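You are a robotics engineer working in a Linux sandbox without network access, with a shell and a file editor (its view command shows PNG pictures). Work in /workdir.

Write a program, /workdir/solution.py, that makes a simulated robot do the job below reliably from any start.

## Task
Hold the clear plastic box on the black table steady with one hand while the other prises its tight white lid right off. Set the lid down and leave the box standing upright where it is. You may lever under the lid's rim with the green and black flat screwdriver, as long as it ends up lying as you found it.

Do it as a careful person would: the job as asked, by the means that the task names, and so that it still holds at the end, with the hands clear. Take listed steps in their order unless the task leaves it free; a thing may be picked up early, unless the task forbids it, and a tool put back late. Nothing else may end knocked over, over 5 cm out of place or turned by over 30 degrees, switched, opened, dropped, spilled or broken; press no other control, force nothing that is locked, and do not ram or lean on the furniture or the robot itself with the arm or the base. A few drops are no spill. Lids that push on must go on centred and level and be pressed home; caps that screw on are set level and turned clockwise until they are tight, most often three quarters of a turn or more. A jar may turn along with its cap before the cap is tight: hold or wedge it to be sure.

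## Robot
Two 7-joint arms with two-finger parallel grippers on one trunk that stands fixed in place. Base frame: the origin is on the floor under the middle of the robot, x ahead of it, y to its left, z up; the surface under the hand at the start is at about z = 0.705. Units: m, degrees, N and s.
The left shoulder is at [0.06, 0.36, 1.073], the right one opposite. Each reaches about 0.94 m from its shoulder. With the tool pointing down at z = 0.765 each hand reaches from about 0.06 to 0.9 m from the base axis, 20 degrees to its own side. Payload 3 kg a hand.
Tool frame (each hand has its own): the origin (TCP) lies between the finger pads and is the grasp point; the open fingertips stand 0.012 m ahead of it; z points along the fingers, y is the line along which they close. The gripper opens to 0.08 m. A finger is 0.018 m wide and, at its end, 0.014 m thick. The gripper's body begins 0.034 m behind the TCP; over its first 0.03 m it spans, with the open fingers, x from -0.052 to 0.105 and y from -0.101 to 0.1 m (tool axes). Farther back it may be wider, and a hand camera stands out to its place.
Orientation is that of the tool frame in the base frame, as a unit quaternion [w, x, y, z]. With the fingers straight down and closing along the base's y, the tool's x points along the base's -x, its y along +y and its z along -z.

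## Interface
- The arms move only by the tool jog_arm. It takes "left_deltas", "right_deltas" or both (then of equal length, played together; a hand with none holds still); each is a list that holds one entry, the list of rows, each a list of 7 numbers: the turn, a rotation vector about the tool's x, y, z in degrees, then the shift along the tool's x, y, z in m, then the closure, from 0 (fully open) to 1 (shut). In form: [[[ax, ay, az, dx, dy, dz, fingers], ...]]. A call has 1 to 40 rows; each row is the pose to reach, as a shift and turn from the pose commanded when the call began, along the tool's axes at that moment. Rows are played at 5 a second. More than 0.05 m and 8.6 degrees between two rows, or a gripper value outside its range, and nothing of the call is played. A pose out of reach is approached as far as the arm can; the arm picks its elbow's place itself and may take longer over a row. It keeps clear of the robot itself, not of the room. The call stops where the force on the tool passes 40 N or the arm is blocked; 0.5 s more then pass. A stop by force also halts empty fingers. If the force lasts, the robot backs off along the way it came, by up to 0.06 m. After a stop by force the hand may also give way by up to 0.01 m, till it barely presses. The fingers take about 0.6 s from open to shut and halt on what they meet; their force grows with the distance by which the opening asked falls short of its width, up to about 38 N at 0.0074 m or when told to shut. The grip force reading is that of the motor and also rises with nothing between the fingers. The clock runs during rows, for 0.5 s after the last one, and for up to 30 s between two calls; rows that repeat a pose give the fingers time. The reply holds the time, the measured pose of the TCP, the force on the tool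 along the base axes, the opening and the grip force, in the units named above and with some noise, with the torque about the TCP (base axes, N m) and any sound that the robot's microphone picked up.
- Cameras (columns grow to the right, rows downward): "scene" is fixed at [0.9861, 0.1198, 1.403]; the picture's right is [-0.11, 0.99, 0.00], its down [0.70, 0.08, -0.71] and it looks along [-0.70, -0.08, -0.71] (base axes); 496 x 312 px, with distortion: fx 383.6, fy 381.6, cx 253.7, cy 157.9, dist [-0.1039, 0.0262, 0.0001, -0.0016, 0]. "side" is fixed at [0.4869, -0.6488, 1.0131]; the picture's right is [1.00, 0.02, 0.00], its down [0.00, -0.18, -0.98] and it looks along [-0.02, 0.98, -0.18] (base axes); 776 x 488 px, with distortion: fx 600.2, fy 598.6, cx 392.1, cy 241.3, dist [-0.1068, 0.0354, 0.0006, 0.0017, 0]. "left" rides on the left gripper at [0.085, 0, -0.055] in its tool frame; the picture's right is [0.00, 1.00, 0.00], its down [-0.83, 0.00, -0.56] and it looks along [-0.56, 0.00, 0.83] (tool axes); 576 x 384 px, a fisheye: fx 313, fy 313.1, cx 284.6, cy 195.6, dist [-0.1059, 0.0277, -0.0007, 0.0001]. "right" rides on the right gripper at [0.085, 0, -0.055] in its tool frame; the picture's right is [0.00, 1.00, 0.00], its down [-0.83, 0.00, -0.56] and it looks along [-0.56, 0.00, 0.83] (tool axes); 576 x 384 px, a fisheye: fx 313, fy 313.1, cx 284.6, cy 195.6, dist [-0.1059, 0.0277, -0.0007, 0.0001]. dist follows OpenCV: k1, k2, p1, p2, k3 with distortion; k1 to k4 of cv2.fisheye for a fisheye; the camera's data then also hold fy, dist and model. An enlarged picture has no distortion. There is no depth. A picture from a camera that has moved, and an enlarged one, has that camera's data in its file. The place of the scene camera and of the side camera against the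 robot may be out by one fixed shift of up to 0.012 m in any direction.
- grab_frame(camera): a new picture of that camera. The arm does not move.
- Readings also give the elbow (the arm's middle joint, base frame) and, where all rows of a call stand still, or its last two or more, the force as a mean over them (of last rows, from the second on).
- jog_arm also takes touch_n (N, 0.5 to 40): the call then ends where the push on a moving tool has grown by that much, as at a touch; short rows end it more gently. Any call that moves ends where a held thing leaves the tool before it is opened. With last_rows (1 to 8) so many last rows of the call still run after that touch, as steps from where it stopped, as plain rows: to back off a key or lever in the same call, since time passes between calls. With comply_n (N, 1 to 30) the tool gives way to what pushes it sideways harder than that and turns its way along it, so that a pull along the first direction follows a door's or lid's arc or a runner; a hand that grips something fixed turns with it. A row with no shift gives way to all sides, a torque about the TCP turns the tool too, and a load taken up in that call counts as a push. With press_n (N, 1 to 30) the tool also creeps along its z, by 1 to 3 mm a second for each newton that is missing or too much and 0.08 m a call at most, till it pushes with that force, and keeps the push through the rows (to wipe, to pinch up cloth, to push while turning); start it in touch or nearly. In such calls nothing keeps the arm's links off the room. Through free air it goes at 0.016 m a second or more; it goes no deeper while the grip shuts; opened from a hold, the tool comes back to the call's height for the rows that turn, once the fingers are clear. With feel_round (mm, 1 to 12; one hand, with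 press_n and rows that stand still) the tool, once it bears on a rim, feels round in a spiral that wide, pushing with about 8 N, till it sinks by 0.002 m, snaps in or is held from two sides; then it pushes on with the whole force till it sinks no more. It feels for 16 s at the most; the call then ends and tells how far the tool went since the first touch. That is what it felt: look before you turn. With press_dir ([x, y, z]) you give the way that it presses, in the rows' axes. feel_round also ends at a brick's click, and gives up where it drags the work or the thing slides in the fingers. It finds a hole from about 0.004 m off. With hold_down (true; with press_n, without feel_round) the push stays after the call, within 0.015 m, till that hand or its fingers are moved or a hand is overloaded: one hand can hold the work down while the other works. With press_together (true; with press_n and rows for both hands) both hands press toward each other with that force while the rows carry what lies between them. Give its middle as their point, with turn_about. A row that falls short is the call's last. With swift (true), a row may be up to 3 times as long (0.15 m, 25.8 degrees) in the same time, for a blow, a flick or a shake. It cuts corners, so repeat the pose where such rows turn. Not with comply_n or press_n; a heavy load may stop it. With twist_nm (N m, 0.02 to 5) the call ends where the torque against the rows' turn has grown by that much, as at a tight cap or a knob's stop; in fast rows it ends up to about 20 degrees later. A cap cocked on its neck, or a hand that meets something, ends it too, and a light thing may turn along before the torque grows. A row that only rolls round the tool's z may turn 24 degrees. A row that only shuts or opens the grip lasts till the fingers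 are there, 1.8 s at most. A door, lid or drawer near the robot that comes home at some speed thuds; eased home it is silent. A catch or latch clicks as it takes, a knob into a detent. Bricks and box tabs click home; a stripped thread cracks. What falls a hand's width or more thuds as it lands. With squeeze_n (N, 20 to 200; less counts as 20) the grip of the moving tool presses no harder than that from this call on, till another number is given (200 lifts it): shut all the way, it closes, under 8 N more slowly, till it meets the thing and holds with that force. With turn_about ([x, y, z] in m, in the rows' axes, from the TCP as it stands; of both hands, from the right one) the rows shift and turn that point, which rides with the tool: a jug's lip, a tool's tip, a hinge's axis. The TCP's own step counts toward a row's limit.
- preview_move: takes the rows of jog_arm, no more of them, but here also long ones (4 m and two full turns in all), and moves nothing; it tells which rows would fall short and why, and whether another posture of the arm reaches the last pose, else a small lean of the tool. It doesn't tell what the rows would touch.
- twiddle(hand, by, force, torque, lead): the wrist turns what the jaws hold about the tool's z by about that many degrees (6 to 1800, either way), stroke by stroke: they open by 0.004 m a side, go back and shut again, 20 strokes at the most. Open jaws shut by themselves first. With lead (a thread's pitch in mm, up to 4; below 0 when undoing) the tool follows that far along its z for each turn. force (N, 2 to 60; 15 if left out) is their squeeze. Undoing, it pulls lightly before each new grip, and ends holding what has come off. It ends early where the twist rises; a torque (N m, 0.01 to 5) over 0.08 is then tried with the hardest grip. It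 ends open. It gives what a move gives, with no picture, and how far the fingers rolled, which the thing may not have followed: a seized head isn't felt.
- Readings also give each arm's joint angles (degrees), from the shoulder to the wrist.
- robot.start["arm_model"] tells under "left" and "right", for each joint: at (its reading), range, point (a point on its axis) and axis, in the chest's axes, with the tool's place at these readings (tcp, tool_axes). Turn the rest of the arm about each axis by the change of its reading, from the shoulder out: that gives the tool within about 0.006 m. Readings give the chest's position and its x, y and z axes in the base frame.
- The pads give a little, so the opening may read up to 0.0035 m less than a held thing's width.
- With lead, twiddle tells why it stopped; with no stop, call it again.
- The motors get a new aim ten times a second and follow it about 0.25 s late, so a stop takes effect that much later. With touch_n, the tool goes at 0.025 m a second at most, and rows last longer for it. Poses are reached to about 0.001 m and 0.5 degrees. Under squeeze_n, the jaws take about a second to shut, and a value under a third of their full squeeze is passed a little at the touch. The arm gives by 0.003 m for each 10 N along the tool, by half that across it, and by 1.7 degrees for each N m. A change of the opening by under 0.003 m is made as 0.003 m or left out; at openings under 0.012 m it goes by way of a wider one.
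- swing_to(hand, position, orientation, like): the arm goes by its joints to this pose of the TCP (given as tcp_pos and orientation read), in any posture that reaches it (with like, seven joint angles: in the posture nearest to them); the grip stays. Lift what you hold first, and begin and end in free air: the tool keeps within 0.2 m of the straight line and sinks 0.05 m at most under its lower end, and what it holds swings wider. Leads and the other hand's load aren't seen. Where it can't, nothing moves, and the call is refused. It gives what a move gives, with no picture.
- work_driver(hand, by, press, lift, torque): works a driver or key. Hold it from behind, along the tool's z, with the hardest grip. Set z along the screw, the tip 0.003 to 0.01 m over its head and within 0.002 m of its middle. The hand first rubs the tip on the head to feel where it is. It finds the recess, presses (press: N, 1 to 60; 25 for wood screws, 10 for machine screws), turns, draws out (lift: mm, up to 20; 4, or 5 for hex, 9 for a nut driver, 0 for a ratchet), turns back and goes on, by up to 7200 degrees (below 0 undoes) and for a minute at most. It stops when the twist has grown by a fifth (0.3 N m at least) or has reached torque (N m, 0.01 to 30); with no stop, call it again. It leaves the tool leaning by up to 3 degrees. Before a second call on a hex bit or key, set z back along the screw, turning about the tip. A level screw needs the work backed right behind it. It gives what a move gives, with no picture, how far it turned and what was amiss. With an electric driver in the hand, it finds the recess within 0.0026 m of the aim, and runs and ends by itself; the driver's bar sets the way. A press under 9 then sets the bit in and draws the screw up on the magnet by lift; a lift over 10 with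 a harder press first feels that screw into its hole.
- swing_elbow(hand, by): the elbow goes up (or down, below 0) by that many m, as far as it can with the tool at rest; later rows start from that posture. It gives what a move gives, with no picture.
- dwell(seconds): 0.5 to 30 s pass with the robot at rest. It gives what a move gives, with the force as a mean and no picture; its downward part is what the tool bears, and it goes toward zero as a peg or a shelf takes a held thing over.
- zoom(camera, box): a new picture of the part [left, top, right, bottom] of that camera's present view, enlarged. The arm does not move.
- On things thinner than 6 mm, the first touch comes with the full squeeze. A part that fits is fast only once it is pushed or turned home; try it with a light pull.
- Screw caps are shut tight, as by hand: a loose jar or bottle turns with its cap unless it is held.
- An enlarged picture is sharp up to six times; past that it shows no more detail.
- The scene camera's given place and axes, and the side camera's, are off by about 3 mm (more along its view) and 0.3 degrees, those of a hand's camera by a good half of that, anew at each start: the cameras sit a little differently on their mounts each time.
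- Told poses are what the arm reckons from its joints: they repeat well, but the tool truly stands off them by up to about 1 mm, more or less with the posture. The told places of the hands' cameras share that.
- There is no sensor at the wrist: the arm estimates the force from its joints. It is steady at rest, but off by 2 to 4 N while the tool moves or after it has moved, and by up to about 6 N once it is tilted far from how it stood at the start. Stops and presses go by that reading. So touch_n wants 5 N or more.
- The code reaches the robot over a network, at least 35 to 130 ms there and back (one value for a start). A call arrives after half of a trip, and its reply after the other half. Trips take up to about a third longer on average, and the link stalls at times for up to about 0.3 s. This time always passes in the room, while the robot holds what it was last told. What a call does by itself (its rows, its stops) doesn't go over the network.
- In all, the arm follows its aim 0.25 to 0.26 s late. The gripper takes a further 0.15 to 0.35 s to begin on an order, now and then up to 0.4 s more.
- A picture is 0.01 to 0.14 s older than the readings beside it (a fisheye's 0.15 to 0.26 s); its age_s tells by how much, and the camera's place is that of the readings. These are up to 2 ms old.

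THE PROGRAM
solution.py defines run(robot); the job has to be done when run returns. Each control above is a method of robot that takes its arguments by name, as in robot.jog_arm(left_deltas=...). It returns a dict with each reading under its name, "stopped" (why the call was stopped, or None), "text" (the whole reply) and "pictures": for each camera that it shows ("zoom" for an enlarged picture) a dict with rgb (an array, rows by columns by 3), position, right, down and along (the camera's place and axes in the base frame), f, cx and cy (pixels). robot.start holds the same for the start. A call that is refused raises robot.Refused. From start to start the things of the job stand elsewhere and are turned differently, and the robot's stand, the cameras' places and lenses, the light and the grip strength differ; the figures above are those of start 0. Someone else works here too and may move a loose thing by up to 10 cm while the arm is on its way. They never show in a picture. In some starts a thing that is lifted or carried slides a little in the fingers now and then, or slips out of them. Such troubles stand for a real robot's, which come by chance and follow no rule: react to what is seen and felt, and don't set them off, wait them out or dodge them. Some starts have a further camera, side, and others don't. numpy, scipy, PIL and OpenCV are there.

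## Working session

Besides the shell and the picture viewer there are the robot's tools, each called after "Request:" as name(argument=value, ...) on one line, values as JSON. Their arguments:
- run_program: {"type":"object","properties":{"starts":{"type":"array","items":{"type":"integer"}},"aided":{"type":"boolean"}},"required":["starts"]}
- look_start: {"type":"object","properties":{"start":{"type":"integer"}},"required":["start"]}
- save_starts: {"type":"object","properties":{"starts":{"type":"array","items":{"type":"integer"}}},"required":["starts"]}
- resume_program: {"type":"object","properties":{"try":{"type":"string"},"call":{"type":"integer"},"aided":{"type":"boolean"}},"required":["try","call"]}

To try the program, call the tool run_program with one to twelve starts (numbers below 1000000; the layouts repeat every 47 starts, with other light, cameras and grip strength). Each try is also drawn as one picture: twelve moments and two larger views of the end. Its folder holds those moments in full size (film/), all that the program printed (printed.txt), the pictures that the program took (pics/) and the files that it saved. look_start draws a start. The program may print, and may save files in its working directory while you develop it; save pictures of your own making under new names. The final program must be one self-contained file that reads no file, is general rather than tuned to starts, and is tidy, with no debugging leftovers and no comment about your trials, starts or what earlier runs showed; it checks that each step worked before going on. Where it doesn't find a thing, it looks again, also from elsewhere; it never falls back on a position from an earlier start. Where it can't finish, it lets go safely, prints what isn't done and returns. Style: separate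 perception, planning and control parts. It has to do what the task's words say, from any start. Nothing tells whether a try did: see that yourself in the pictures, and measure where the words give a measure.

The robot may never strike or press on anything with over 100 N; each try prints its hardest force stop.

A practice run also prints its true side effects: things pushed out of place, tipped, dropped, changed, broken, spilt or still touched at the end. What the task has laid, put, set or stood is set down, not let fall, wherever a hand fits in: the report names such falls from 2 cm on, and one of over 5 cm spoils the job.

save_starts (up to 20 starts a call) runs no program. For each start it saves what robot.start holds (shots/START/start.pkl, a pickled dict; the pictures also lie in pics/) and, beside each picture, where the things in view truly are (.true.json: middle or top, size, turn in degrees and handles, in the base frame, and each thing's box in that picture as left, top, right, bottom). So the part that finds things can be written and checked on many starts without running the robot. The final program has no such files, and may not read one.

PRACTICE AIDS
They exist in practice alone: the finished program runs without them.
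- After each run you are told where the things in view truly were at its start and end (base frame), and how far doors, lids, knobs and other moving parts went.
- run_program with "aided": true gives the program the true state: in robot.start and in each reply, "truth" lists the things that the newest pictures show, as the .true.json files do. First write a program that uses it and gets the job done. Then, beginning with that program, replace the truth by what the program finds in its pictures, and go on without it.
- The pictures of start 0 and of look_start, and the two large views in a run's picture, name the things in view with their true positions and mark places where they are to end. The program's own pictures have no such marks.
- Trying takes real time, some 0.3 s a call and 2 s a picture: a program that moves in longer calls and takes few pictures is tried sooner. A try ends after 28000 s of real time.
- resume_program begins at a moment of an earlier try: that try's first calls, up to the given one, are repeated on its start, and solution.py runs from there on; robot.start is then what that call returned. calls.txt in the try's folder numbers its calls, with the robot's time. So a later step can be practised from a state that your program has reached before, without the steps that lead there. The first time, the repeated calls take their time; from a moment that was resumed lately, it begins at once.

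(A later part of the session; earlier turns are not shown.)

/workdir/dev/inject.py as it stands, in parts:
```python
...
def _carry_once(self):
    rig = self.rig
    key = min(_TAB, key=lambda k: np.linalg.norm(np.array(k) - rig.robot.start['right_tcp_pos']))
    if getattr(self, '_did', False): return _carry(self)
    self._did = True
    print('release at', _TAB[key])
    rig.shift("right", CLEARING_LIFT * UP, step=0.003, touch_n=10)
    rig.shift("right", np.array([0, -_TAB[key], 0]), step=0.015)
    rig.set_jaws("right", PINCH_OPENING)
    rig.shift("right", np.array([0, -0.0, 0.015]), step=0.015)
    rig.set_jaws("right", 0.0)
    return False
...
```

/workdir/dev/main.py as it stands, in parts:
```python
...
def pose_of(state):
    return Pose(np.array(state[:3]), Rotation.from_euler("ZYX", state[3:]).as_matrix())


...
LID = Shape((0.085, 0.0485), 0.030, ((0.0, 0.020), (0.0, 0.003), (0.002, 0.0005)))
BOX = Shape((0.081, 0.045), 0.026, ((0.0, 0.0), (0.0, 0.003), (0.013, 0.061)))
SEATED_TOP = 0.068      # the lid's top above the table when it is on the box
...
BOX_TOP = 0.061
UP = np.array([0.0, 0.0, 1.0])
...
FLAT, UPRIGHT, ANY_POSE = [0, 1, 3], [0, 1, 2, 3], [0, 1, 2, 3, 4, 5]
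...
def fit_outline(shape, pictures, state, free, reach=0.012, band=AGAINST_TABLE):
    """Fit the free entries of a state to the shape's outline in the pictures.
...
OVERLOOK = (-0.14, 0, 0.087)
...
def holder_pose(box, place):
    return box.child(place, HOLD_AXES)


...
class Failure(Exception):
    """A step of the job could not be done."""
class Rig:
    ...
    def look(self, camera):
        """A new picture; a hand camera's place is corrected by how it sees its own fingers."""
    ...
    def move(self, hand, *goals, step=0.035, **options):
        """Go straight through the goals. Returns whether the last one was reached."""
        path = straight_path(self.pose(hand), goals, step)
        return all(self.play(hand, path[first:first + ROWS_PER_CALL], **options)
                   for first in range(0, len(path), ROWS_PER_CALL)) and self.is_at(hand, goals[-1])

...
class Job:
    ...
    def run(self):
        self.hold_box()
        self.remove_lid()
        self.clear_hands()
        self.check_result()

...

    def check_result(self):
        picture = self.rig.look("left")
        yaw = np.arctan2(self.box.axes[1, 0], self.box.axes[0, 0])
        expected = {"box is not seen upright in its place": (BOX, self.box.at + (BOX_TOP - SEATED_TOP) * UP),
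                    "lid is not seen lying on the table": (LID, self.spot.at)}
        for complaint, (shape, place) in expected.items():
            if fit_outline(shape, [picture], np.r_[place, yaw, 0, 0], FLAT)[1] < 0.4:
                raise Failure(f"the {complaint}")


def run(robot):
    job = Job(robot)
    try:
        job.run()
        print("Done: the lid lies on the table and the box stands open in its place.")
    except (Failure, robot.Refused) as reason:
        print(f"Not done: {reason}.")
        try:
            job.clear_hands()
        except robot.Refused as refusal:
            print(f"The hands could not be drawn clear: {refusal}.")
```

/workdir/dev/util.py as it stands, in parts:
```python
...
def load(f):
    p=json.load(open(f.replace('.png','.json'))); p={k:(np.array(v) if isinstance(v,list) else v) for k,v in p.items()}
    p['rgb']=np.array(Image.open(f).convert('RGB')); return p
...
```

Request:
run_program(starts=[27,28,29,31,32,33,34,35], aided=true)

```text
start 27: the program ran to its end; ended at 107 s after 60 calls; force stops 0; side effects: none; picture: runs/017_start27/film.png
truly, at the start (base frame, m): lidded parts box middle [0.566, 0.1, 0.735], turned -180.0 degrees; lid middle [0.566, 0.1, 0.764], turned -180.0 degrees; flat screwdriver middle [0.6, 0.35, 0.72], turned 90.0 degrees; right brass pad middle [0.687, 0.316, 0.749], slid to 0.0 (shut 0.0, open 0.0); left brass pad middle [0.687, 0.36, 0.749], slid to 0.0 (shut 0.0, open 0.0); test button middle [0.727, 0.357, 0.752], slid to -0.0 (shut 0.0, open 0.003); tester relay base middle [0.721, 0.402, 0.76], slid to 0.0 (shut 0.0, open 0.0); relay tester middle [0.721, 0.39, 0.726], turned 90.0 degrees; tester dial middle [0.687, 0.454, 0.757], turned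 to 0.0 degrees (shut 0.0, open 80.0); nine volt battery middle [0.757, 0.452, 0.773], turned 90.0 degrees; battery holder middle [0.757, 0.452, 0.753], slid to 0.0 (shut 0.0, open 0.0); blue wire length middle [0.843, 0.135, 0.707], turned to 0.0 degrees (shut 0.0, open 110.0); board wire middle [0.883, -0.131, 0.77], turned 90.0 degrees; black wire length middle [0.854, 0.072, 0.707], turned to 0.0 degrees (shut 0.0, open 110.0); blue wire length middle [0.868, 0.11, 0.707], turned to 0.0 degrees (shut 0.0, open 110.0); short clear terminal cover middle [0.871, -0.127, 0.75], turned 90.0 degrees
truly, at the end (base frame, m): lidded parts box middle [0.566, 0.1, 0.735], turned 180.0 degrees; lid middle [0.576, -0.037, 0.723], turned -179.0 degrees; flat screwdriver middle [0.6, 0.35, 0.72], turned 90.0 degrees; board wire middle [0.883, -0.131, 0.77], turned 90.0 degrees; short clear terminal cover middle [0.871, -0.127, 0.75], turned 90.0 degrees; yellow wire length middle [0.895, -0.104, 0.767], turned to 0.0 degrees (shut 0.0, open 110.0); plug-in relay middle [0.885, -0.183, 0.767], turned 90.0 degrees; eighth rear relay base middle [0.885, -0.098, 0.738], slid to -0.0 (shut 0.0, open 0.0); board wire middle [0.904, -0.122, 0.761], turned 90.0 degrees; yellow wire length middle [0.901, -0.162, 0.771], turned to -0.0 degrees (shut 0.0, open 110.0); seventh rear relay base middle [0.885, -0.156, 0.738], slid to -0.0 (shut 0.0, open 0.0); black wire length middle [0.903, -0.146, 0.762], turned to -0.0 degrees (shut 0.0, open 110.0); right brass pad middle [0.687, 0.316, 0.749], slid to 0.0 (shut 0.0, open 0.0); sixth rear relay base middle [0.885, -0.183, 0.739], slid to 0.0 (shut 0.0, open 0.0); fifth rear relay base middle [0.885, -0.209, 0.738], slid to -0.0 (shut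 0.0, open 0.0); black wire length middle [0.854, 0.072, 0.707], turned to 0.0 degrees (shut 0.0, open 110.0)
truly, parts that move: right brass pad slides from 0 (shut) to 0 (open) mm: 0 at the start, 0 to 0 on the way, 0 at the end; left brass pad slides from 0 (shut) to 0 (open) mm: 0 at the start, 0 to 0 on the way, 0 at the end; test button slides from 0 (shut) to 3 (open) mm: -0 at the start, -0 to -0 on the way, -0 at the end; tester relay base slides from 0 (shut) to 0 (open) mm: 0 at the start, 0 to 0 on the way, 0 at the end; tester dial turns from 0 (shut) to 80 (open) degrees: 0 at the start, 0 to 0 on the way, 0 at the end; battery holder slides from 0 (shut) to 0 (open) mm: 0 at the start, 0 to 0 on the way, 0 at the end; blue wire length turns from 0 (shut) to 110 (open) degrees: 0 at the start, 0 to 0 on the way, 0 at the end; black wire length turns from 0 (shut) to 110 (open) degrees: 0 at the start, 0 to 0 on the way, -0 at the end
Done: the lid lies on the table and the box stands open in its place.
overlook, grip_box, prise:pop, prise, pinch, carry:STOP  11 (right hand): the held thing left the tool; the comm, carry=False, lower=False, locate_lid, pinch, carry:STOP  6 (right hand): the held thing left the tool; the comma, carry=False, lower=False, locate_lid, pinch, carry, lower

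start 28: the program ran to its end; ended at 63 s after 35 calls; force stops 0; side effects: none; picture: runs/017_start28/film.png
truly, at the start (base frame, m): lidded parts box middle [0.63, 0.116, 0.735], turned -180.0 degrees; lid middle [0.63, 0.116, 0.764], turned -180.0 degrees; flat screwdriver middle [0.6, 0.4, 0.72], turned 90.0 degrees; right brass pad middle [0.751, 0.332, 0.749], slid to 0.0 (shut 0.0, open 0.0); left brass pad middle [0.751, 0.376, 0.749], slid to 0.0 (shut 0.0, open 0.0); board wire middle [0.883, -0.081, 0.77], turned 90.0 degrees; plug-in relay middle [0.885, -0.133, 0.767], turned 90.0 degrees; short clear terminal cover middle [0.871, -0.077, 0.75], turned 90.0 degrees; yellow wire length middle [0.901, -0.112, 0.771], turned to -0.0 degrees (shut 0.0, open 110.0); yellow wire length middle [0.895, -0.054, 0.767], turned to 0.0 degrees (shut 0.0, open 110.0); sixth rear relay base middle [0.885, -0.133, 0.739], slid to 0.0 (shut 0.0, open 0.0); seventh rear relay base middle [0.885, -0.106, 0.738], slid to -0.0 (shut 0.0, open 0.0); long clear terminal cover middle [0.867, -0.255, 0.75], turned 90.0 degrees; test button middle [0.791, 0.373, 0.752], slid to -0.0 (shut 0.0, open 0.003); fifth rear relay base middle [0.885, -0.159, 0.738], slid to -0.0 (shut 0.0, open 0.0); blue wire length middle [0.902, -0.171, 0.767], turned to -0.0 degrees (shut 0.0, open 110.0)
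truly, at the end (base frame, m): lidded parts box middle [0.631, 0.117, 0.735], turned -180.0 degrees; lid middle [0.641, -0.024, 0.723], turned -180.0 degrees; board wire middle [0.883, -0.081, 0.77], turned 90.0 degrees; eighth rear base first low rear screw middle [0.854, -0.055, 0.733], turned to 0.0 degrees (shut 0.0, open 1440.0); eighth rear base second low rear screw middle [0.854, -0.048, 0.733], turned to 0.0 degrees (shut 0.0, open 1440.0); eighth rear base third low rear screw middle [0.854, -0.041, 0.733], turned to 0.0 degrees (shut 0.0, open 1440.0); seventh rear base third low rear screw middle [0.854, -0.099, 0.733], turned to 0.0 degrees (shut 0.0, open 1440.0); eighth rear base first high rear screw middle [0.865, -0.059, 0.743], turned to 0.0 degrees (shut 0.0, open 1440.0); eighth rear base second high rear screw middle [0.865, -0.052, 0.743], turned to 0.0 degrees (shut 0.0, open 1440.0); seventh rear base second low rear screw middle [0.854, -0.106, 0.733], turned to 0.0 degrees (shut 0.0, open 1440.0); eighth rear base third high rear screw middle [0.865, -0.045, 0.743], turned to 0.0 degrees (shut 0.0, open 1440.0); short clear terminal cover middle [0.871, -0.077, 0.75], turned 90.0 degrees; seventh rear base fourth high rear screw middle [0.865, -0.096, 0.743], turned to 0.0 degrees (shut 0.0, open 1440.0); eighth rear base fourth high rear screw middle [0.865, -0.038, 0.743], turned to 0.0 degrees (shut 0.0, open 1440.0); seventh rear base first low rear screw middle [0.854, -0.113, 0.733], turned to 0.0 degrees (shut 0.0, open 1440.0); seventh rear base third high rear screw middle [0.865, -0.103, 0.743], turned to 0.0 degrees (shut 0.0, open 1440.0)
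truly, parts that move: right brass pad slides from 0 (shut) to 0 (open) mm: 0 at the start, 0 to 0 on the way, 0 at the end; left brass pad slides from 0 (shut) to 0 (open) mm: 0 at the start, 0 to 0 on the way, 0 at the end; yellow wire length turns from 0 (shut) to 110 (open) degrees: -0 at the start, -0 to -0 on the way, -0 at the end; yellow wire length turns from 0 (shut) to 110 (open) degrees: 0 at the start, 0 to 0 on the way, 0 at the end; sixth rear relay base slides from 0 (shut) to 0 (open) mm: 0 at the start, 0 to 0 on the way, 0 at the end; seventh rear relay base slides from 0 (shut) to 0 (open) mm: -0 at the start, -0 to -0 on the way, -0 at the end; test button slides from 0 (shut) to 3 (open) mm: -0 at the start, -0 to -0 on the way, -0 at the end; fifth rear relay base slides from 0 (shut) to 0 (open) mm: -0 at the start, -0 to -0 on the way, -0 at the end
Done: the lid lies on the table and the box stands open in its place.
overlook, grip_box, prise:pop, prise, pinch, carry, lower

start 29: the program ran to its end; ended at 63 s after 35 calls; force stops 0; side effects: none; picture: runs/017_start29/film.png
truly, at the start (base frame, m): lidded parts box middle [0.63, 0.052, 0.735], turned -180.0 degrees; flat screwdriver middle [0.6, 0.4, 0.72], turned 90.0 degrees; left brass pad middle [0.751, 0.312, 0.749], slid to 0.0 (shut 0.0, open 0.0); right brass pad middle [0.751, 0.268, 0.749], slid to 0.0 (shut 0.0, open 0.0); lid middle [0.63, 0.052, 0.764], turned -180.0 degrees; tester dial middle [0.751, 0.406, 0.757], turned to 0.0 degrees (shut 0.0, open 80.0); tester relay base middle [0.785, 0.354, 0.76], slid to 0.0 (shut 0.0, open 0.0); test button middle [0.791, 0.309, 0.752], slid to -0.0 (shut 0.0, open 0.003); relay tester middle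 [0.785, 0.342, 0.726], turned 90.0 degrees; nine volt battery middle [0.821, 0.404, 0.773], turned 90.0 degrees; battery holder middle [0.821, 0.404, 0.753], slid to 0.0 (shut 0.0, open 0.0); long clear terminal cover middle [0.867, -0.255, 0.75], turned 90.0 degrees; plug-in relay middle [0.885, -0.133, 0.767], turned 90.0 degrees; board wire middle [0.883, -0.081, 0.77], turned 90.0 degrees; plug-in relay middle [0.746, 0.502, 0.718], turned 98.0 degrees; blue wire length middle [0.902, -0.171, 0.767], turned to -0.0 degrees (shut 0.0, open 110.0)
truly, at the end (base frame, m): lidded parts box middle [0.631, 0.052, 0.735], turned 180.0 degrees; lid middle [0.643, -0.087, 0.723], turned 180.0 degrees; sixth rear base second low rear screw middle [0.854, -0.129, 0.733], turned to 0.0 degrees (shut 0.0, open 1440.0); sixth rear base first low rear screw middle [0.854, -0.137, 0.733], turned to 0.0 degrees (shut 0.0, open 1440.0); seventh rear base first low rear screw middle [0.854, -0.113, 0.733], turned to 0.0 degrees (shut 0.0, open 1440.0); seventh rear base second low rear screw middle [0.854, -0.106, 0.733], turned to 0.0 degrees (shut 0.0, open 1440.0); fifth rear base third low rear screw middle [0.854, -0.152, 0.733], turned to 0.0 degrees (shut 0.0, open 1440.0); seventh rear base third low rear screw middle [0.854, -0.099, 0.733], turned to 0.0 degrees (shut 0.0, open 1440.0); fifth rear base second low rear screw middle [0.854, -0.159, 0.733], turned to 0.0 degrees (shut 0.0, open 1440.0); sixth rear base second high rear screw middle [0.865, -0.129, 0.743], turned to 0.0 degrees (shut 0.0, open 1440.0); sixth rear base first high rear screw middle [0.865, -0.137, 0.743], turned to 0.0 degrees (shut 0.0, open 1440.0); seventh rear base first high rear screw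 middle [0.865, -0.117, 0.743], turned to 0.0 degrees (shut 0.0, open 1440.0); fifth rear base first low rear screw middle [0.854, -0.166, 0.733], turned to 0.0 degrees (shut 0.0, open 1440.0); seventh rear base second high rear screw middle [0.865, -0.11, 0.743], turned to 0.0 degrees (shut 0.0, open 1440.0); fifth rear base fourth high rear screw middle [0.865, -0.149, 0.743], turned to 0.0 degrees (shut 0.0, open 1440.0); plug-in relay middle [0.885, -0.133, 0.767], turned 90.0 degrees
truly, parts that move: left brass pad slides from 0 (shut) to 0 (open) mm: 0 at the start, 0 to 0 on the way, 0 at the end; right brass pad slides from 0 (shut) to 0 (open) mm: 0 at the start, 0 to 0 on the way, 0 at the end; tester dial turns from 0 (shut) to 80 (open) degrees: 0 at the start, 0 to 0 on the way, 0 at the end; tester relay base slides from 0 (shut) to 0 (open) mm: 0 at the start, 0 to 0 on the way, 0 at the end; test button slides from 0 (shut) to 3 (open) mm: -0 at the start, -0 to -0 on the way, -0 at the end; battery holder slides from 0 (shut) to 0 (open) mm: 0 at the start, 0 to 0 on the way, 0 at the end; blue wire length turns from 0 (shut) to 110 (open) degrees: -0 at the start, -0 to -0 on the way, -0 at the end; black wire length turns from 0 (shut) to 110 (open) degrees: 0 at the start, 0 to 0 on the way, 0 at the end
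Done: the lid lies on the table and the box stands open in its place.
overlook, grip_box, prise:pop, prise, pinch, carry, lower

start 31: the program ran to its end; ended at 82 s after 48 calls; force stops 0; side effects: none; picture: runs/017_start31/film.png
truly, at the start (base frame, m): lidded parts box middle [0.572, 0.1, 0.735], turned -180.0 degrees; lid middle [0.572, 0.1, 0.764], turned -180.0 degrees; right brass pad middle [0.693, 0.316, 0.749], slid to 0.0 (shut 0.0, open 0.0); flat screwdriver middle [0.6, 0.35, 0.72], turned 90.0 degrees; left brass pad middle [0.693, 0.36, 0.749], slid to 0.0 (shut 0.0, open 0.0); test button middle [0.733, 0.357, 0.752], slid to -0.0 (shut 0.0, open 0.003); tester relay base middle [0.727, 0.402, 0.76], slid to 0.0 (shut 0.0, open 0.0); tester dial middle [0.693, 0.454, 0.757], turned to 0.0 degrees (shut 0.0, open 80.0); plug-in relay middle [0.885, -0.183, 0.767], turned 90.0 degrees; long clear terminal cover middle [0.867, -0.305, 0.75], turned 90.0 degrees; relay tester middle [0.727, 0.39, 0.726], turned 90.0 degrees; board wire middle [0.883, -0.131, 0.77], turned 90.0 degrees; short clear terminal cover middle [0.871, -0.127, 0.75], turned 90.0 degrees; fifth rear relay base middle [0.885, -0.209, 0.738], slid to -0.0 (shut 0.0, open 0.0); fourth rear relay base middle [0.885, -0.239, 0.738], slid to -0.0 (shut 0.0, open 0.0); yellow wire length middle [0.901, -0.162, 0.771], turned to -0.0 degrees (shut 0.0, open 110.0)
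truly, at the end (base frame, m): lidded parts box middle [0.572, 0.1, 0.735], turned 180.0 degrees; lid middle [0.582, -0.041, 0.723], turned 180.0 degrees; flat screwdriver middle [0.6, 0.35, 0.72], turned 90.0 degrees; black wire length middle [0.854, 0.072, 0.707], turned to 0.0 degrees (shut 0.0, open 110.0); short clear terminal cover middle [0.871, -0.127, 0.75], turned 90.0 degrees; board wire middle [0.883, -0.131, 0.77], turned 90.0 degrees; blue wire length middle [0.843, 0.135, 0.707], turned to 0.0 degrees (shut 0.0, open 110.0); yellow wire length middle [0.895, -0.104, 0.767], turned to 0.0 degrees (shut 0.0, open 110.0); eighth rear relay base middle [0.885, -0.098, 0.738], slid to -0.0 (shut 0.0, open 0.0); black wire length middle [0.881, 0.049, 0.709], turned to 0.0 degrees (shut 0.0, open 110.0); right brass pad middle [0.693, 0.316, 0.749], slid to 0.0 (shut 0.0, open 0.0); black wire length middle [0.882, 0.055, 0.707], turned to 0.0 degrees (shut 0.0, open 110.0); blue wire length middle [0.868, 0.11, 0.707], turned to 0.0 degrees (shut 0.0, open 110.0); board wire middle [0.904, -0.122, 0.761], turned 90.0 degrees; plug-in relay middle [0.885, -0.183, 0.767], turned 90.0 degrees; fork lead middle [0.894, 0.085, 0.706], turned 90.0 degrees
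truly, parts that move: right brass pad slides from 0 (shut) to 0 (open) mm: 0 at the start, 0 to 0 on the way, 0 at the end; left brass pad slides from 0 (shut) to 0 (open) mm: 0 at the start, 0 to 0 on the way, 0 at the end; test button slides from 0 (shut) to 3 (open) mm: -0 at the start, -0 to -0 on the way, -0 at the end; tester relay base slides from 0 (shut) to 0 (open) mm: 0 at the start, 0 to 0 on the way, 0 at the end; tester dial turns from 0 (shut) to 80 (open) degrees: 0 at the start, 0 to 0 on the way, 0 at the end; fifth rear relay base slides from 0 (shut) to 0 (open) mm: -0 at the start, -0 to -0 on the way, -0 at the end; fourth rear relay base slides from 0 (shut) to 0 (open) mm: -0 at the start, -0 to -0 on the way, -0 at the end; yellow wire length turns from 0 (shut) to 110 (open) degrees: -0 at the start, -0 to -0 on the way, 0 at the end
Done: the lid lies on the table and the box stands open in its place.
overlook, grip_box, prise:pop, prise, pinch, carry:STOP  3 (right hand): the held thing left the tool; the comma, carry=False, lower=False, locate_lid, pinch, carry, lower

start 32: the program ran to its end; ended at 64 s after 36 calls; force stops 0; side effects: none; picture: runs/017_start32/film.png
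truly, at the start (base frame, m): lidded parts box middle [0.63, 0.042, 0.735], turned 180.0 degrees; lid middle [0.63, 0.042, 0.764], turned 180.0 degrees; flat screwdriver middle [0.6, 0.35, 0.72], turned 90.0 degrees; right brass pad middle [0.751, 0.258, 0.749], slid to 0.0 (shut 0.0, open 0.0); left brass pad middle [0.751, 0.302, 0.749], slid to 0.0 (shut 0.0, open 0.0); test button middle [0.791, 0.299, 0.752], slid to -0.0 (shut 0.0, open 0.003); tester relay base middle [0.785, 0.344, 0.76], slid to 0.0 (shut 0.0, open 0.0); tester dial middle [0.751, 0.396, 0.757], turned to 0.0 degrees (shut 0.0, open 80.0); relay tester middle [0.785, 0.332, 0.726], turned 90.0 degrees; nine volt battery middle [0.821, 0.394, 0.773], turned 90.0 degrees; battery holder middle [0.821, 0.394, 0.753], slid to 0.0 (shut 0.0, open 0.0); blue wire length middle [0.843, 0.134, 0.707], turned to 0.0 degrees (shut 0.0, open 110.0); black wire length middle [0.854, 0.072, 0.707], turned to 0.0 degrees (shut 0.0, open 110.0)
truly, at the end (base frame, m): lidded parts box middle [0.631, 0.043, 0.735], turned 179.0 degrees; lid middle [0.644, -0.097, 0.723], turned 180.0 degrees; board wire middle [0.883, -0.131, 0.77], turned 90.0 degrees; seventh rear base third low rear screw middle [0.853, -0.15, 0.733], turned to 0.0 degrees (shut 0.0, open 1440.0); seventh rear base second low rear screw middle [0.853, -0.157, 0.733], turned to 0.0 degrees (shut 0.0, open 1440.0); seventh rear base first low rear screw middle [0.853, -0.164, 0.733], turned to 0.0 degrees (shut 0.0, open 1440.0); seventh rear base fourth high rear screw middle [0.864, -0.146, 0.743], turned to 0.0 degrees (shut 0.0, open 1440.0); seventh rear base third high rear screw middle [0.864, -0.153, 0.743], turned to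 0.0 degrees (shut 0.0, open 1440.0); eighth rear base first low rear screw middle [0.853, -0.106, 0.733], turned to 0.0 degrees (shut 0.0, open 1440.0); seventh rear base second high rear screw middle [0.864, -0.16, 0.743], turned to 0.0 degrees (shut 0.0, open 1440.0); sixth rear base second low rear screw middle [0.853, -0.179, 0.733], turned to 0.0 degrees (shut 0.0, open 1440.0); short clear terminal cover middle [0.871, -0.128, 0.75], turned 90.0 degrees; eighth rear base second low rear screw middle [0.853, -0.099, 0.733], turned to 0.0 degrees (shut 0.0, open 1440.0); seventh rear base first high rear screw middle [0.864, -0.167, 0.743], turned to 0.0 degrees (shut 0.0, open 1440.0); eighth rear base first high rear screw middle [0.864, -0.109, 0.743], turned to 0.0 degrees (shut 0.0, open 1440.0); sixth rear base first low rear screw middle [0.853, -0.187, 0.733], turned to 0.0 degrees (shut 0.0, open 1440.0)
truly, parts that move: right brass pad slides from 0 (shut) to 0 (open) mm: 0 at the start, 0 to 0 on the way, 0 at the end; left brass pad slides from 0 (shut) to 0 (open) mm: 0 at the start, 0 to 0 on the way, 0 at the end; test button slides from 0 (shut) to 3 (open) mm: -0 at the start, -0 to -0 on the way, -0 at the end; tester relay base slides from 0 (shut) to 0 (open) mm: 0 at the start, 0 to 0 on the way, 0 at the end; tester dial turns from 0 (shut) to 80 (open) degrees: 0 at the start, 0 to 0 on the way, 0 at the end; battery holder slides from 0 (shut) to 0 (open) mm: 0 at the start, 0 to 0 on the way, 0 at the end; blue wire length turns from 0 (shut) to 110 (open) degrees: 0 at the start, 0 to 0 on the way, -0 at the end; black wire length turns from 0 (shut) to 110 (open) degrees: 0 at the start, 0 to 0 on the way, -0 at the end
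Done: the lid lies on the table and the box stands open in its place.
overlook, grip_box, prise:pop, prise, pinch, carry, lower

start 33: the program ran to its end; ended at 60 s after 34 calls; force stops 0; side effects: none; picture: runs/017_start33/film.png
truly, at the start (base frame, m): lidded parts box middle [0.63, 0.094, 0.735], turned -180.0 degrees; lid middle [0.63, 0.094, 0.764], turned -180.0 degrees; right brass pad middle [0.751, 0.31, 0.749], slid to 0.0 (shut 0.0, open 0.0); left brass pad middle [0.751, 0.354, 0.749], slid to 0.0 (shut 0.0, open 0.0); flat screwdriver middle [0.6, 0.4, 0.72], turned 90.0 degrees; test button middle [0.791, 0.351, 0.752], slid to -0.0 (shut 0.0, open 0.003); long clear terminal cover middle [0.867, -0.255, 0.75], turned 90.0 degrees; tester relay base middle [0.785, 0.396, 0.76], slid to 0.0 (shut 0.0, open 0.0); plug-in relay middle [0.885, -0.133, 0.767], turned 90.0 degrees; plug-in relay middle [0.885, -0.321, 0.767], turned 90.0 degrees; board wire middle [0.906, -0.209, 0.766], turned 90.0 degrees; blue wire length middle [0.902, -0.171, 0.767], turned to -0.0 degrees (shut 0.0, open 110.0); tester dial middle [0.751, 0.448, 0.757], turned to 0.0 degrees (shut 0.0, open 80.0); fourth rear relay base middle [0.885, -0.189, 0.738], slid to -0.0 (shut 0.0, open 0.0); relay tester middle [0.785, 0.384, 0.726], turned 90.0 degrees; black wire length middle [0.905, -0.166, 0.761], turned to -0.0 degrees (shut 0.0, open 110.0)
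truly, at the end (base frame, m): lidded parts box middle [0.631, 0.095, 0.735], turned 180.0 degrees; lid middle [0.643, -0.042, 0.723], turned -178.0 degrees; board wire middle [0.883, -0.081, 0.77], turned 90.0 degrees; seventh rear base third low rear screw middle [0.854, -0.099, 0.733], turned to 0.0 degrees (shut 0.0, open 1440.0); seventh rear base second low rear screw middle [0.854, -0.106, 0.733], turned to 0.0 degrees (shut 0.0, open 1440.0); seventh rear base first low rear screw middle [0.854, -0.113, 0.733], turned to 0.0 degrees (shut 0.0, open 1440.0); eighth rear base first low rear screw middle [0.854, -0.055, 0.733], turned to 0.0 degrees (shut 0.0, open 1440.0); seventh rear base fourth high rear screw middle [0.865, -0.096, 0.743], turned to 0.0 degrees (shut 0.0, open 1440.0); seventh rear base third high rear screw middle [0.865, -0.103, 0.743], turned to 0.0 degrees (shut 0.0, open 1440.0); eighth rear base second low rear screw middle [0.854, -0.048, 0.733], turned to 0.0 degrees (shut 0.0, open 1440.0); seventh rear base second high rear screw middle [0.865, -0.11, 0.743], turned to 0.0 degrees (shut 0.0, open 1440.0); short clear terminal cover middle [0.871, -0.077, 0.75], turned 90.0 degrees; sixth rear base second low rear screw middle [0.854, -0.129, 0.733], turned to 0.0 degrees (shut 0.0, open 1440.0); eighth rear base first high rear screw middle [0.865, -0.059, 0.743], turned to 0.0 degrees (shut 0.0, open 1440.0); seventh rear base first high rear screw middle [0.865, -0.117, 0.743], turned to 0.0 degrees (shut 0.0, open 1440.0); eighth rear base third low rear screw middle [0.854, -0.041, 0.733], turned to 0.0 degrees (shut 0.0, open 1440.0)
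truly, parts that move: right brass pad slides from 0 (shut) to 0 (open) mm: 0 at the start, 0 to 0 on the way, 0 at the end; left brass pad slides from 0 (shut) to 0 (open) mm: 0 at the start, 0 to 0 on the way, 0 at the end; test button slides from 0 (shut) to 3 (open) mm: -0 at the start, -0 to -0 on the way, -0 at the end; tester relay base slides from 0 (shut) to 0 (open) mm: 0 at the start, 0 to 0 on the way, 0 at the end; blue wire length turns from 0 (shut) to 110 (open) degrees: -0 at the start, -0 to -0 on the way, -0 at the end; tester dial turns from 0 (shut) to 80 (open) degrees: 0 at the start, 0 to 0 on the way, 0 at the end; fourth rear relay base slides from 0 (shut) to 0 (open) mm: -0 at the start, -0 to -0 on the way, -0 at the end; black wire length turns from 0 (shut) to 110 (open) degrees: -0 at the start, -0 to -0 on the way, -0 at the end
Done: the lid lies on the table and the box stands open in its place.
overlook, grip_box, prise:pop, prise, pinch, carry, lower

start 34: the program ran to its end; ended at 65 s after 34 calls; force stops 0; side effects: none; picture: runs/017_start34/film.png
truly, at the start (base frame, m): lidded parts box middle [0.592, 0.15, 0.735], turned 180.0 degrees; lid middle [0.592, 0.15, 0.764], turned 180.0 degrees; flat screwdriver middle [0.6, 0.4, 0.72], turned 90.0 degrees; right brass pad middle [0.713, 0.366, 0.749], slid to 0.0 (shut 0.0, open 0.0); left brass pad middle [0.713, 0.41, 0.749], slid to 0.0 (shut 0.0, open 0.0); plug-in relay middle [0.885, -0.133, 0.767], turned 90.0 degrees; test button middle [0.753, 0.407, 0.752], slid to -0.0 (shut 0.0, open 0.003); board wire middle [0.883, -0.081, 0.77], turned 90.0 degrees; long clear terminal cover middle [0.867, -0.256, 0.75], turned 90.0 degrees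; short clear terminal cover middle [0.871, -0.078, 0.75], turned 90.0 degrees; yellow wire length middle [0.901, -0.113, 0.771], turned to -0.0 degrees (shut 0.0, open 110.0); tester relay base middle [0.747, 0.452, 0.76], slid to 0.0 (shut 0.0, open 0.0); blue wire length middle [0.902, -0.171, 0.767], turned to -0.0 degrees (shut 0.0, open 110.0); fifth rear relay base middle [0.885, -0.16, 0.738], slid to -0.0 (shut 0.0, open 0.0); sixth rear relay base middle [0.885, -0.133, 0.739], slid to 0.0 (shut 0.0, open 0.0); fourth rear relay base middle [0.885, -0.19, 0.738], slid to -0.0 (shut 0.0, open 0.0)
truly, at the end (base frame, m): lidded parts box middle [0.593, 0.151, 0.735], turned 180.0 degrees; lid middle [0.604, 0.011, 0.723], turned -180.0 degrees; board wire middle [0.883, -0.081, 0.77], turned 90.0 degrees; short clear terminal cover middle [0.871, -0.078, 0.75], turned 90.0 degrees; flat screwdriver middle [0.6, 0.4, 0.72], turned 90.0 degrees; yellow wire length middle [0.895, -0.054, 0.767], turned to 0.0 degrees (shut 0.0, open 110.0); plug-in relay middle [0.885, -0.133, 0.767], turned 90.0 degrees; eighth rear relay base middle [0.885, -0.049, 0.738], slid to -0.0 (shut 0.0, open 0.0); board wire middle [0.904, -0.072, 0.761], turned 90.0 degrees; yellow wire length middle [0.901, -0.113, 0.771], turned to -0.0 degrees (shut 0.0, open 110.0); seventh rear relay base middle [0.885, -0.107, 0.738], slid to -0.0 (shut 0.0, open 0.0); black wire length middle [0.903, -0.096, 0.762], turned to -0.0 degrees (shut 0.0, open 110.0); sixth rear relay base middle [0.885, -0.133, 0.739], slid to 0.0 (shut 0.0, open 0.0); fifth rear relay base middle [0.885, -0.16, 0.738], slid to -0.0 (shut 0.0, open 0.0); yellow wire length middle [0.928, -0.044, 0.757], turned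 to 0.0 degrees (shut 0.0, open 110.0); black wire length middle [0.854, 0.122, 0.707], turned to 0.0 degrees (shut 0.0, open 110.0)
truly, parts that move: right brass pad slides from 0 (shut) to 0 (open) mm: 0 at the start, 0 to 0 on the way, 0 at the end; left brass pad slides from 0 (shut) to 0 (open) mm: 0 at the start, 0 to 0 on the way, 0 at the end; test button slides from 0 (shut) to 3 (open) mm: -0 at the start, -0 to -0 on the way, -0 at the end; yellow wire length turns from 0 (shut) to 110 (open) degrees: -0 at the start, -0 to -0 on the way, 0 at the end; tester relay base slides from 0 (shut) to 0 (open) mm: 0 at the start, 0 to 0 on the way, 0 at the end; blue wire length turns from 0 (shut) to 110 (open) degrees: -0 at the start, -0 to -0 on the way, 0 at the end; fifth rear relay base slides from 0 (shut) to 0 (open) mm: -0 at the start, -0 to -0 on the way, -0 at the end; sixth rear relay base slides from 0 (shut) to 0 (open) mm: 0 at the start, 0 to 0 on the way, 0 at the end
Done: the lid lies on the table and the box stands open in its place.
overlook, grip_box, prise:pop, prise, pinch, carry, lower

start 35: the program ran to its end; ended at 84 s after 49 calls; force stops 0; side effects: none; picture: runs/017_start35/film.png
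truly, at the start (base frame, m): lidded parts box middle [0.58, 0.035, 0.735], turned -180.0 degrees; flat screwdriver middle [0.55, 0.35, 0.72], turned 90.0 degrees; lid middle [0.58, 0.035, 0.764], turned -180.0 degrees; right brass pad middle [0.701, 0.251, 0.749], slid to 0.0 (shut 0.0, open 0.0); left brass pad middle [0.701, 0.295, 0.749], slid to 0.0 (shut 0.0, open 0.0); tester dial middle [0.701, 0.389, 0.757], turned to 0.0 degrees (shut 0.0, open 80.0); tester relay base middle [0.735, 0.337, 0.76], slid to 0.0 (shut 0.0, open 0.0); test button middle [0.741, 0.292, 0.752], slid to -0.0 (shut 0.0, open 0.003); relay tester middle [0.735, 0.325, 0.726], turned 90.0 degrees; nine volt battery middle [0.771, 0.387, 0.773], turned 90.0 degrees; plug-in relay middle [0.835, -0.183, 0.767], turned 90.0 degrees; short clear terminal cover middle [0.821, -0.127, 0.75], turned 90.0 degrees; battery holder middle [0.771, 0.387, 0.753], slid to 0.0 (shut 0.0, open 0.0); sixth rear relay base middle [0.835, -0.183, 0.739], slid to 0.0 (shut 0.0, open 0.0); yellow wire length middle [0.845, -0.104, 0.767], turned to 0.0 degrees (shut 0.0, open 110.0); long clear terminal cover middle [0.817, -0.305, 0.75], turned 90.0 degrees
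truly, at the end (base frame, m): lidded parts box middle [0.581, 0.035, 0.735], turned 179.0 degrees; lid middle [0.593, -0.107, 0.723], turned 180.0 degrees; eighth rear base third low rear screw middle [0.804, -0.091, 0.733], turned to 0.0 degrees (shut 0.0, open 1440.0); eighth rear base second low rear screw middle [0.804, -0.098, 0.733], turned to 0.0 degrees (shut 0.0, open 1440.0); eighth rear base fourth high rear screw middle [0.815, -0.088, 0.743], turned to 0.0 degrees (shut 0.0, open 1440.0); eighth rear base first low rear screw middle [0.804, -0.105, 0.733], turned to 0.0 degrees (shut 0.0, open 1440.0); eighth rear base third high rear screw middle [0.815, -0.095, 0.743], turned to 0.0 degrees (shut 0.0, open 1440.0); eighth rear base second high rear screw middle [0.815, -0.102, 0.743], turned to 0.0 degrees (shut 0.0, open 1440.0); eighth rear base first high rear screw middle [0.815, -0.109, 0.743], turned to 0.0 degrees (shut 0.0, open 1440.0); board wire middle [0.833, -0.131, 0.77], turned 90.0 degrees; short clear terminal cover middle [0.821, -0.127, 0.75], turned 90.0 degrees; seventh rear base third low rear screw middle [0.804, -0.149, 0.733], turned to 0.0 degrees (shut 0.0, open 1440.0); seventh rear base fourth high rear screw middle [0.815, -0.146, 0.743], turned to 0.0 degrees (shut 0.0, open 1440.0); third covered short block screw middle [0.823, -0.118, 0.74], turned to 0.0 degrees (shut 0.0, open 1440.0); yellow wire length middle [0.845, -0.104, 0.767], turned to 0.0 degrees (shut 0.0, open 110.0); seventh rear base third high rear screw middle [0.815, -0.153, 0.743], turned to 0.0 degrees (shut 0.0, open 1440.0)
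truly, parts that move: right brass pad slides from 0 (shut) to 0 (open) mm: 0 at the start, 0 to 0 on the way, 0 at the end; left brass pad slides from 0 (shut) to 0 (open) mm: 0 at the start, 0 to 0 on the way, 0 at the end; tester dial turns from 0 (shut) to 80 (open) degrees: 0 at the start, 0 to 0 on the way, 0 at the end; tester relay base slides from 0 (shut) to 0 (open) mm: 0 at the start, 0 to 0 on the way, 0 at the end; test button slides from 0 (shut) to 3 (open) mm: -0 at the start, -0 to -0 on the way, -0 at the end; battery holder slides from 0 (shut) to 0 (open) mm: 0 at the start, 0 to 0 on the way, 0 at the end; sixth rear relay base slides from 0 (shut) to 0 (open) mm: 0 at the start, 0 to 0 on the way, 0 at the end; yellow wire length turns from 0 (shut) to 110 (open) degrees: 0 at the start, 0 to 0 on the way, 0 at the end
Done: the lid lies on the table and the box stands open in its place.
overlook, grip_box, prise:pop, prise, pinch, carry:STOP  7 (right hand): the held thing left the tool; the comma, carry=False, lower=False, locate_lid, pinch, carry, lower
```

```bash
cd /workdir; python - <<'EOF'
import glob,re
for f in sorted(glob.glob('runs/01[347]_*/log.txt')):
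    L=open(f).read().split('\n'); out=[]
    for i,l in enumerate(L):
        if '-> pinch True' in l:
            def g(l):
                m=re.search(r'\| (\S+) (\S+) (\S+) F (\S+) (\S+) (\S+) w(\S+).* lid\[(\S+), (\S+), (\S+)\]y(\S+)t(\d+)',l); return list(map(float,m.groups())) if m else None
            a,b,c=g(L[i-1]),g(L[i+1]),g(L[i+2])
            if not(a and b and c): continue
            slip='left the tool' in L[i+2] or 'left the tool' in L[i+1]
            out.append(f"[dz {a[2]-a[9]:.1f} w{a[6]:.1f} lift dz {b[2]-b[9]:.1f} t{b[11]:.0f} "+(f"SLIP at dy {c[1]-b[1]:.0f} lid z{c[9]:.0f} t{c[11]:.0f}]" if slip else f"end dz {c[2]-c[9]:.1f} t{c[11]:.0f}]"))
    print(f.split('/')[1],' '.join(out))
EOF
for s in 27 31 35; do grep -e '-> locate' -e 'locate_lid grab' runs/017_start$s/log.txt | cut -c1-120; done
```

```text
013_start1 [dz 16.6 w10.8 lift dz 16.7 t0 end dz 16.6 t0]
013_start13 [dz 16.9 w10.8 lift dz 17.4 t0 end dz 17.2 t0]
013_start2 [dz 16.7 w10.9 lift dz 16.4 t0 end dz 16.3 t0]
014_start10 [dz 17.0 w10.8 lift dz 17.6 t0 end dz 17.5 t0]
014_start11 [dz 15.8 w10.7 lift dz 15.9 t0 end dz 17.2 t1]
014_start12 [dz 16.5 w10.6 lift dz 17.3 t0 end dz 16.2 t1]
014_start14 [dz 16.3 w10.8 lift dz 16.8 t0 SLIP at dy -136 lid z723 t0] [dz 17.4 w10.8 lift dz 17.1 t0 SLIP at dy -35 lid z723 t0] [dz 16.3 w10.8 lift dz 17.2 t0 end dz 16.7 t1]
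014_start15 [dz 17.0 w10.6 lift dz 17.5 t0 end dz 17.2 t0]
014_start16 [dz 16.9 w10.7 lift dz 17.8 t0 end dz 17.2 t0]
014_start17 [dz 16.2 w10.7 lift dz 16.9 t0 end dz 16.7 t1]
014_start18 [dz 16.7 w10.9 lift dz 17.1 t0 end dz 16.7 t1]
014_start3 [dz 16.3 w11.0 lift dz 16.1 t0 end dz 16.7 t0]
014_start5 [dz 16.4 w10.8 lift dz 17.0 t0 end dz 16.7 t0]
014_start6 [dz 16.4 w10.8 lift dz 17.3 t0 end dz 17.0 t0]
014_start8 [dz 16.1 w10.7 lift dz 16.8 t0 end dz 17.0 t1]
017_start27 [dz 15.9 w10.8 lift dz 17.0 t0 SLIP at dy -140 lid z723 t0] [dz 15.7 w10.6 lift dz 16.4 t0 end dz 17.0 t1]
017_start28 [dz 16.3 w10.9 lift dz 16.6 t0 end dz 16.7 t1]
017_start29 [dz 16.1 w10.9 lift dz 17.1 t0 end dz 17.6 t1]
017_start31 [dz 16.7 w10.6 lift dz 16.4 t0 SLIP at dy -38 lid z770 t12] [dz 25.4 w10.6 lift dz 25.3 t12 end dz 17.5 t3]
017_start32 [dz 17.5 w10.7 lift dz 18.0 t0 end dz 17.9 t0]
017_start33 [dz 16.6 w10.7 lift dz 16.5 t0 end dz 16.0 t1]
017_start34 [dz 16.6 w10.9 lift dz 17.1 t0 end dz 17.4 t1]
017_start35 [dz 16.6 w10.7 lift dz 17.1 t0 SLIP at dy -89 lid z743 t41] [dz 40.4 w10.7 lift dz 40.5 t40 end dz 17.2 t1]
 32 locate_lid grab  lidd[566, 100, 735]y180t0 lid[582, 4, 723]y-177t0
 34 locate_lid grab  lidd[566, 99, 735]y180t0 lid[582, 4, 723]y-177t0
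      -> locate_lid 584.4 6.0 737.0 z -0.01 0.00 1.00
 44 locate_lid grab  lidd[566, 100, 735]y180t0 lid[581, 3, 723]y-177t0
 46 locate_lid grab  lidd[566, 100, 735]y180t0 lid[581, 3, 723]y-177t0
      -> locate_lid 583.5 4.4 735.9 z -0.01 -0.02 1.00
 32 locate_lid grab  lidd[572, 100, 735]y-180t0 lid[572, 81, 770]y-179t12
 34 locate_lid grab  lidd[572, 100, 735]y-180t0 lid[572, 81, 770]y-179t12
      -> locate_lid 572.4 79.1 780.3 z -0.04 -0.19 0.98
 33 locate_lid grab  lidd[582, 35, 735]y180t0 lid[601, -43, 743]y-173t40
 35 locate_lid grab  lidd[581, 34, 735]y180t0 lid[602, -44, 743]y-173t40
      -> locate_lid 601.5 -49.0 747.9 z 0.08 -0.65 0.76
```

```bash
cd /workdir; python - <<'EOF'
import glob,re
seen=set()
for f in sorted(glob.glob('runs/01[3-7]_*/log.txt')):
    st=f.split('start')[1].split('/')[0]
    if st in seen: continue
    seen.add(st)
    L=open(f).read().split('\n')
    P=[l for l in L if re.match(r'\s*\d+ prise',l)]
    fz=[float(re.search(r'\| \S+ \S+ \S+ F \S+ \S+ (\S+)',l).group(1)) for l in P]
    lz=[float(re.search(r'F \S+ \S+ (\S+) w',l).group(1)) for l in P]
    B=[list(map(float,m.groups())) for l in L for m in [re.search(r'lidd\[(\S+), (\S+), (\S+)\]y(\S+)t(\d+)',l)] if m]
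    ip=[i for i,l in enumerate(P) if 'pop' in l][0]
    fits=[l.split()[-1] for l in L if l.strip().startswith('fit')]
    w=re.search(r'w(\S+)',P[0]).group(1)
    print(f"{st:>2} steps {ip-2:2d} load {fz[2]-min(fz[2:ip+1]):3.0f} preload {lz[2]-lz[1]:2.0f} w{w} maxtilt {max(b[4] for b in B):.0f} maxz {max(b[2] for b in B):.0f} move {max(abs(b[0]-B[0][0])+abs(b[1]-B[0][1]) for b in B):.0f} overlooks {sum('-> overlook' in l for l in L)} looks {sum('overlook   grab' in l for l in L)}",' '.join(fits[:3]),' '.join(fits[-2:]))
EOF
```

```text
 1 steps  4 load   8 preload  0 w77.4 maxtilt 1 maxz 738 move 2 overlooks 1 looks 1 q0.86 q0.64 q0.49 q0.91 q0.88
13 steps  6 load  11 preload  1 w77.5 maxtilt 1 maxz 740 move 2 overlooks 1 looks 1 q0.86 q0.64 q0.49 q0.90 q0.50
 2 steps  4 load   7 preload  0 w77.2 maxtilt 1 maxz 738 move 3 overlooks 1 looks 1 q0.86 q0.64 q0.50 q0.79 q0.88
10 steps  4 load   9 preload  8 w77.8 maxtilt 1 maxz 736 move 1 overlooks 1 looks 1 q0.88 q0.49 q0.66 q0.93 q0.88
11 steps  3 load   4 preload  7 w77.2 maxtilt 0 maxz 736 move 2 overlooks 1 looks 1 q0.87 q0.50 q0.65 q0.88 q0.88
12 steps  5 load   8 preload  7 w77.1 maxtilt 1 maxz 737 move 4 overlooks 1 looks 1 q0.86 q0.49 q0.69 q0.91 q0.88
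14 steps  5 load   8 preload  7 w77.5 maxtilt 1 maxz 736 move 4 overlooks 1 looks 1 q0.88 q0.51 q0.71 q0.86 q0.88
15 steps  5 load  10 preload  5 w77.2 maxtilt 1 maxz 737 move 3 overlooks 1 looks 1 q0.88 q0.52 q0.68 q0.93 q0.88
16 steps  5 load   9 preload  5 w77.3 maxtilt 1 maxz 737 move 3 overlooks 1 looks 1 q0.87 q0.45 q0.65 q0.83 q0.88
17 steps  4 load   9 preload  8 w77.7 maxtilt 1 maxz 736 move 2 overlooks 1 looks 1 q0.86 q0.66 q0.49 q0.75 q0.88
18 steps  5 load  13 preload  7 w77.6 maxtilt 1 maxz 736 move 2 overlooks 1 looks 1 q0.88 q0.49 q0.66 q0.91 q0.88
 3 steps  4 load   9 preload  8 w77.7 maxtilt 1 maxz 736 move 2 overlooks 1 looks 1 q0.88 q0.48 q0.66 q0.92 q0.88
 5 steps  4 load   6 preload  9 w77.4 maxtilt 0 maxz 736 move 2 overlooks 1 looks 1 q0.87 q0.53 q0.69 q0.89 q0.88
 6 steps  5 load  11 preload  9 w77.7 maxtilt 1 maxz 736 move 2 overlooks 1 looks 1 q0.87 q0.49 q0.66 q0.84 q0.88
 8 steps  4 load   9 preload 10 w77.5 maxtilt 1 maxz 736 move 1 overlooks 1 looks 1 q0.88 q0.49 q0.65 q0.84 q0.88
19 steps  4 load   4 preload  9 w77.4 maxtilt 0 maxz 735 move 2 overlooks 1 looks 1 q0.87 q0.49 q0.65 q0.91 q0.88
20 steps  4 load  10 preload  8 w78.1 maxtilt 1 maxz 736 move 2 overlooks 1 looks 1 q0.88 q0.48 q0.66 q0.84 q0.88
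21 steps  4 load   8 preload  9 w77.5 maxtilt 1 maxz 736 move 3 overlooks 1 looks 1 q0.86 q0.46 q0.66 q0.62 q0.62
23 steps  3 load   6 preload  9 w77.8 maxtilt 0 maxz 736 move 2 overlooks 1 looks 1 q0.87 q0.49 q0.66 q0.60 q0.60
24 steps  4 load   9 preload  9 w77.0 maxtilt 1 maxz 736 move 3 overlooks 1 looks 1 q0.87 q0.49 q0.69 q0.61 q0.61
25 steps  5 load   9 preload  8 w77.4 maxtilt 1 maxz 736 move 2 overlooks 1 looks 1 q0.86 q0.49 q0.64 q0.49 q0.64
26 steps  5 load  11 preload  8 w77.7 maxtilt 1 maxz 736 move 2 overlooks 1 looks 1 q0.87 q0.49 q0.66 q0.91 q0.88
27 steps  4 load  10 preload 10 w77.5 maxtilt 1 maxz 736 move 2 overlooks 1 looks 1 q0.87 q0.51 q0.74 q0.88 q0.88
28 steps  4 load   8 preload  9 w77.6 maxtilt 1 maxz 736 move 2 overlooks 1 looks 1 q0.88 q0.49 q0.66 q0.81 q0.88
29 steps  4 load   8 preload  8 w77.7 maxtilt 1 maxz 736 move 2 overlooks 1 looks 1 q0.86 q0.50 q0.65 q0.84 q0.87
31 steps  5 load   8 preload  9 w77.6 maxtilt 1 maxz 736 move 1 overlooks 1 looks 1 q0.88 q0.51 q0.70 q0.90 q0.84
32 steps  5 load   8 preload  8 w77.4 maxtilt 1 maxz 736 move 2 overlooks 1 looks 1 q0.87 q0.71 q0.46 q0.87 q0.88
33 steps  4 load   8 preload  7 w77.3 maxtilt 1 maxz 736 move 2 overlooks 1 looks 1 q0.87 q0.47 q0.66 q0.90 q0.88
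34 steps  4 load   7 preload  9 w77.3 maxtilt 0 maxz 736 move 2 overlooks 1 looks 1 q0.88 q0.50 q0.68 q0.85 q0.88
35 steps  5 load   8 preload  8 w77.3 maxtilt 1 maxz 736 move 3 overlooks 1 looks 1 q0.87 q0.64 q0.48 q0.92 q0.88
```

```bash
cd /workdir; python - <<'EOF'
s=open('dev/main.py').read()
old=s[s.index('    def check_result(self):'):s.index('def run(robot):')]
new='''    def check_result(self):
        pictures = [self.rig.look(hand) for hand in ("left", "right")]
        yaw = np.arctan2(self.box.axes[1, 0], self.box.axes[0, 0])
        expected = {"box is not seen upright in its place": (BOX, self.box.at + (BOX_TOP - SEATED_TOP) * UP),
                    "lid is not seen lying on the table": (LID, self.spot.at)}
        for complaint, (shape, place) in expected.items():
            if all(fit_outline(shape, [picture], np.r_[place, yaw, 0, 0], FLAT)[1] < 0.4 for picture in pictures):
                raise Failure(f"the {complaint}")


'''
s=s.replace(old,new)
open('dev/main.py','w').write(s)
import pickle
plan={3:('overlook',0.1,0),5:('overlook',-0.03,0.1),6:('grip_box',0.08,0),8:('grip_box',-0.1,0),10:('grip_box',0.035,-0.04),11:('grip_box',0,0.07)}
tab={}
for k,v in plan.items():
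    st=pickle.load(open(f'/workdir/shots/{k}/start.pkl','rb'))
    tab[tuple(round(x,3) for x in st['right_tcp_pos'])]=v
open('/workdir/dev/inject2.py','w').write('''
# ---- development only: a wrong belief about the box, once
_TAB = %r
def _inj(name):
    fn = getattr(Job, name)
    def g(self, state):
        key = min(_TAB, key=lambda k: np.linalg.norm(np.array(k) - self.rig.robot.start['right_tcp_pos']))
        if _TAB[key][0] == name and not getattr(self, '_did', False):
            self._did = True
            print('wrong belief', _TAB[key])
            state = state + np.r_[_TAB[key][1:], 0, 0, 0, 0]
            if name == 'grip_box': self.rig.move('left', holder_pose(pose_of(state), OVERLOOK))
        return fn(self, state)
    setattr(Job, name, g)
_inj('overlook'); _inj('grip_box')
''' % tab)
EOF
cat dev/main.py dev/debug.py dev/inject2.py > solution.py; python -c "import ast;ast.parse(open('/workdir/solution.py').read())"
```

```text
(no output)
```

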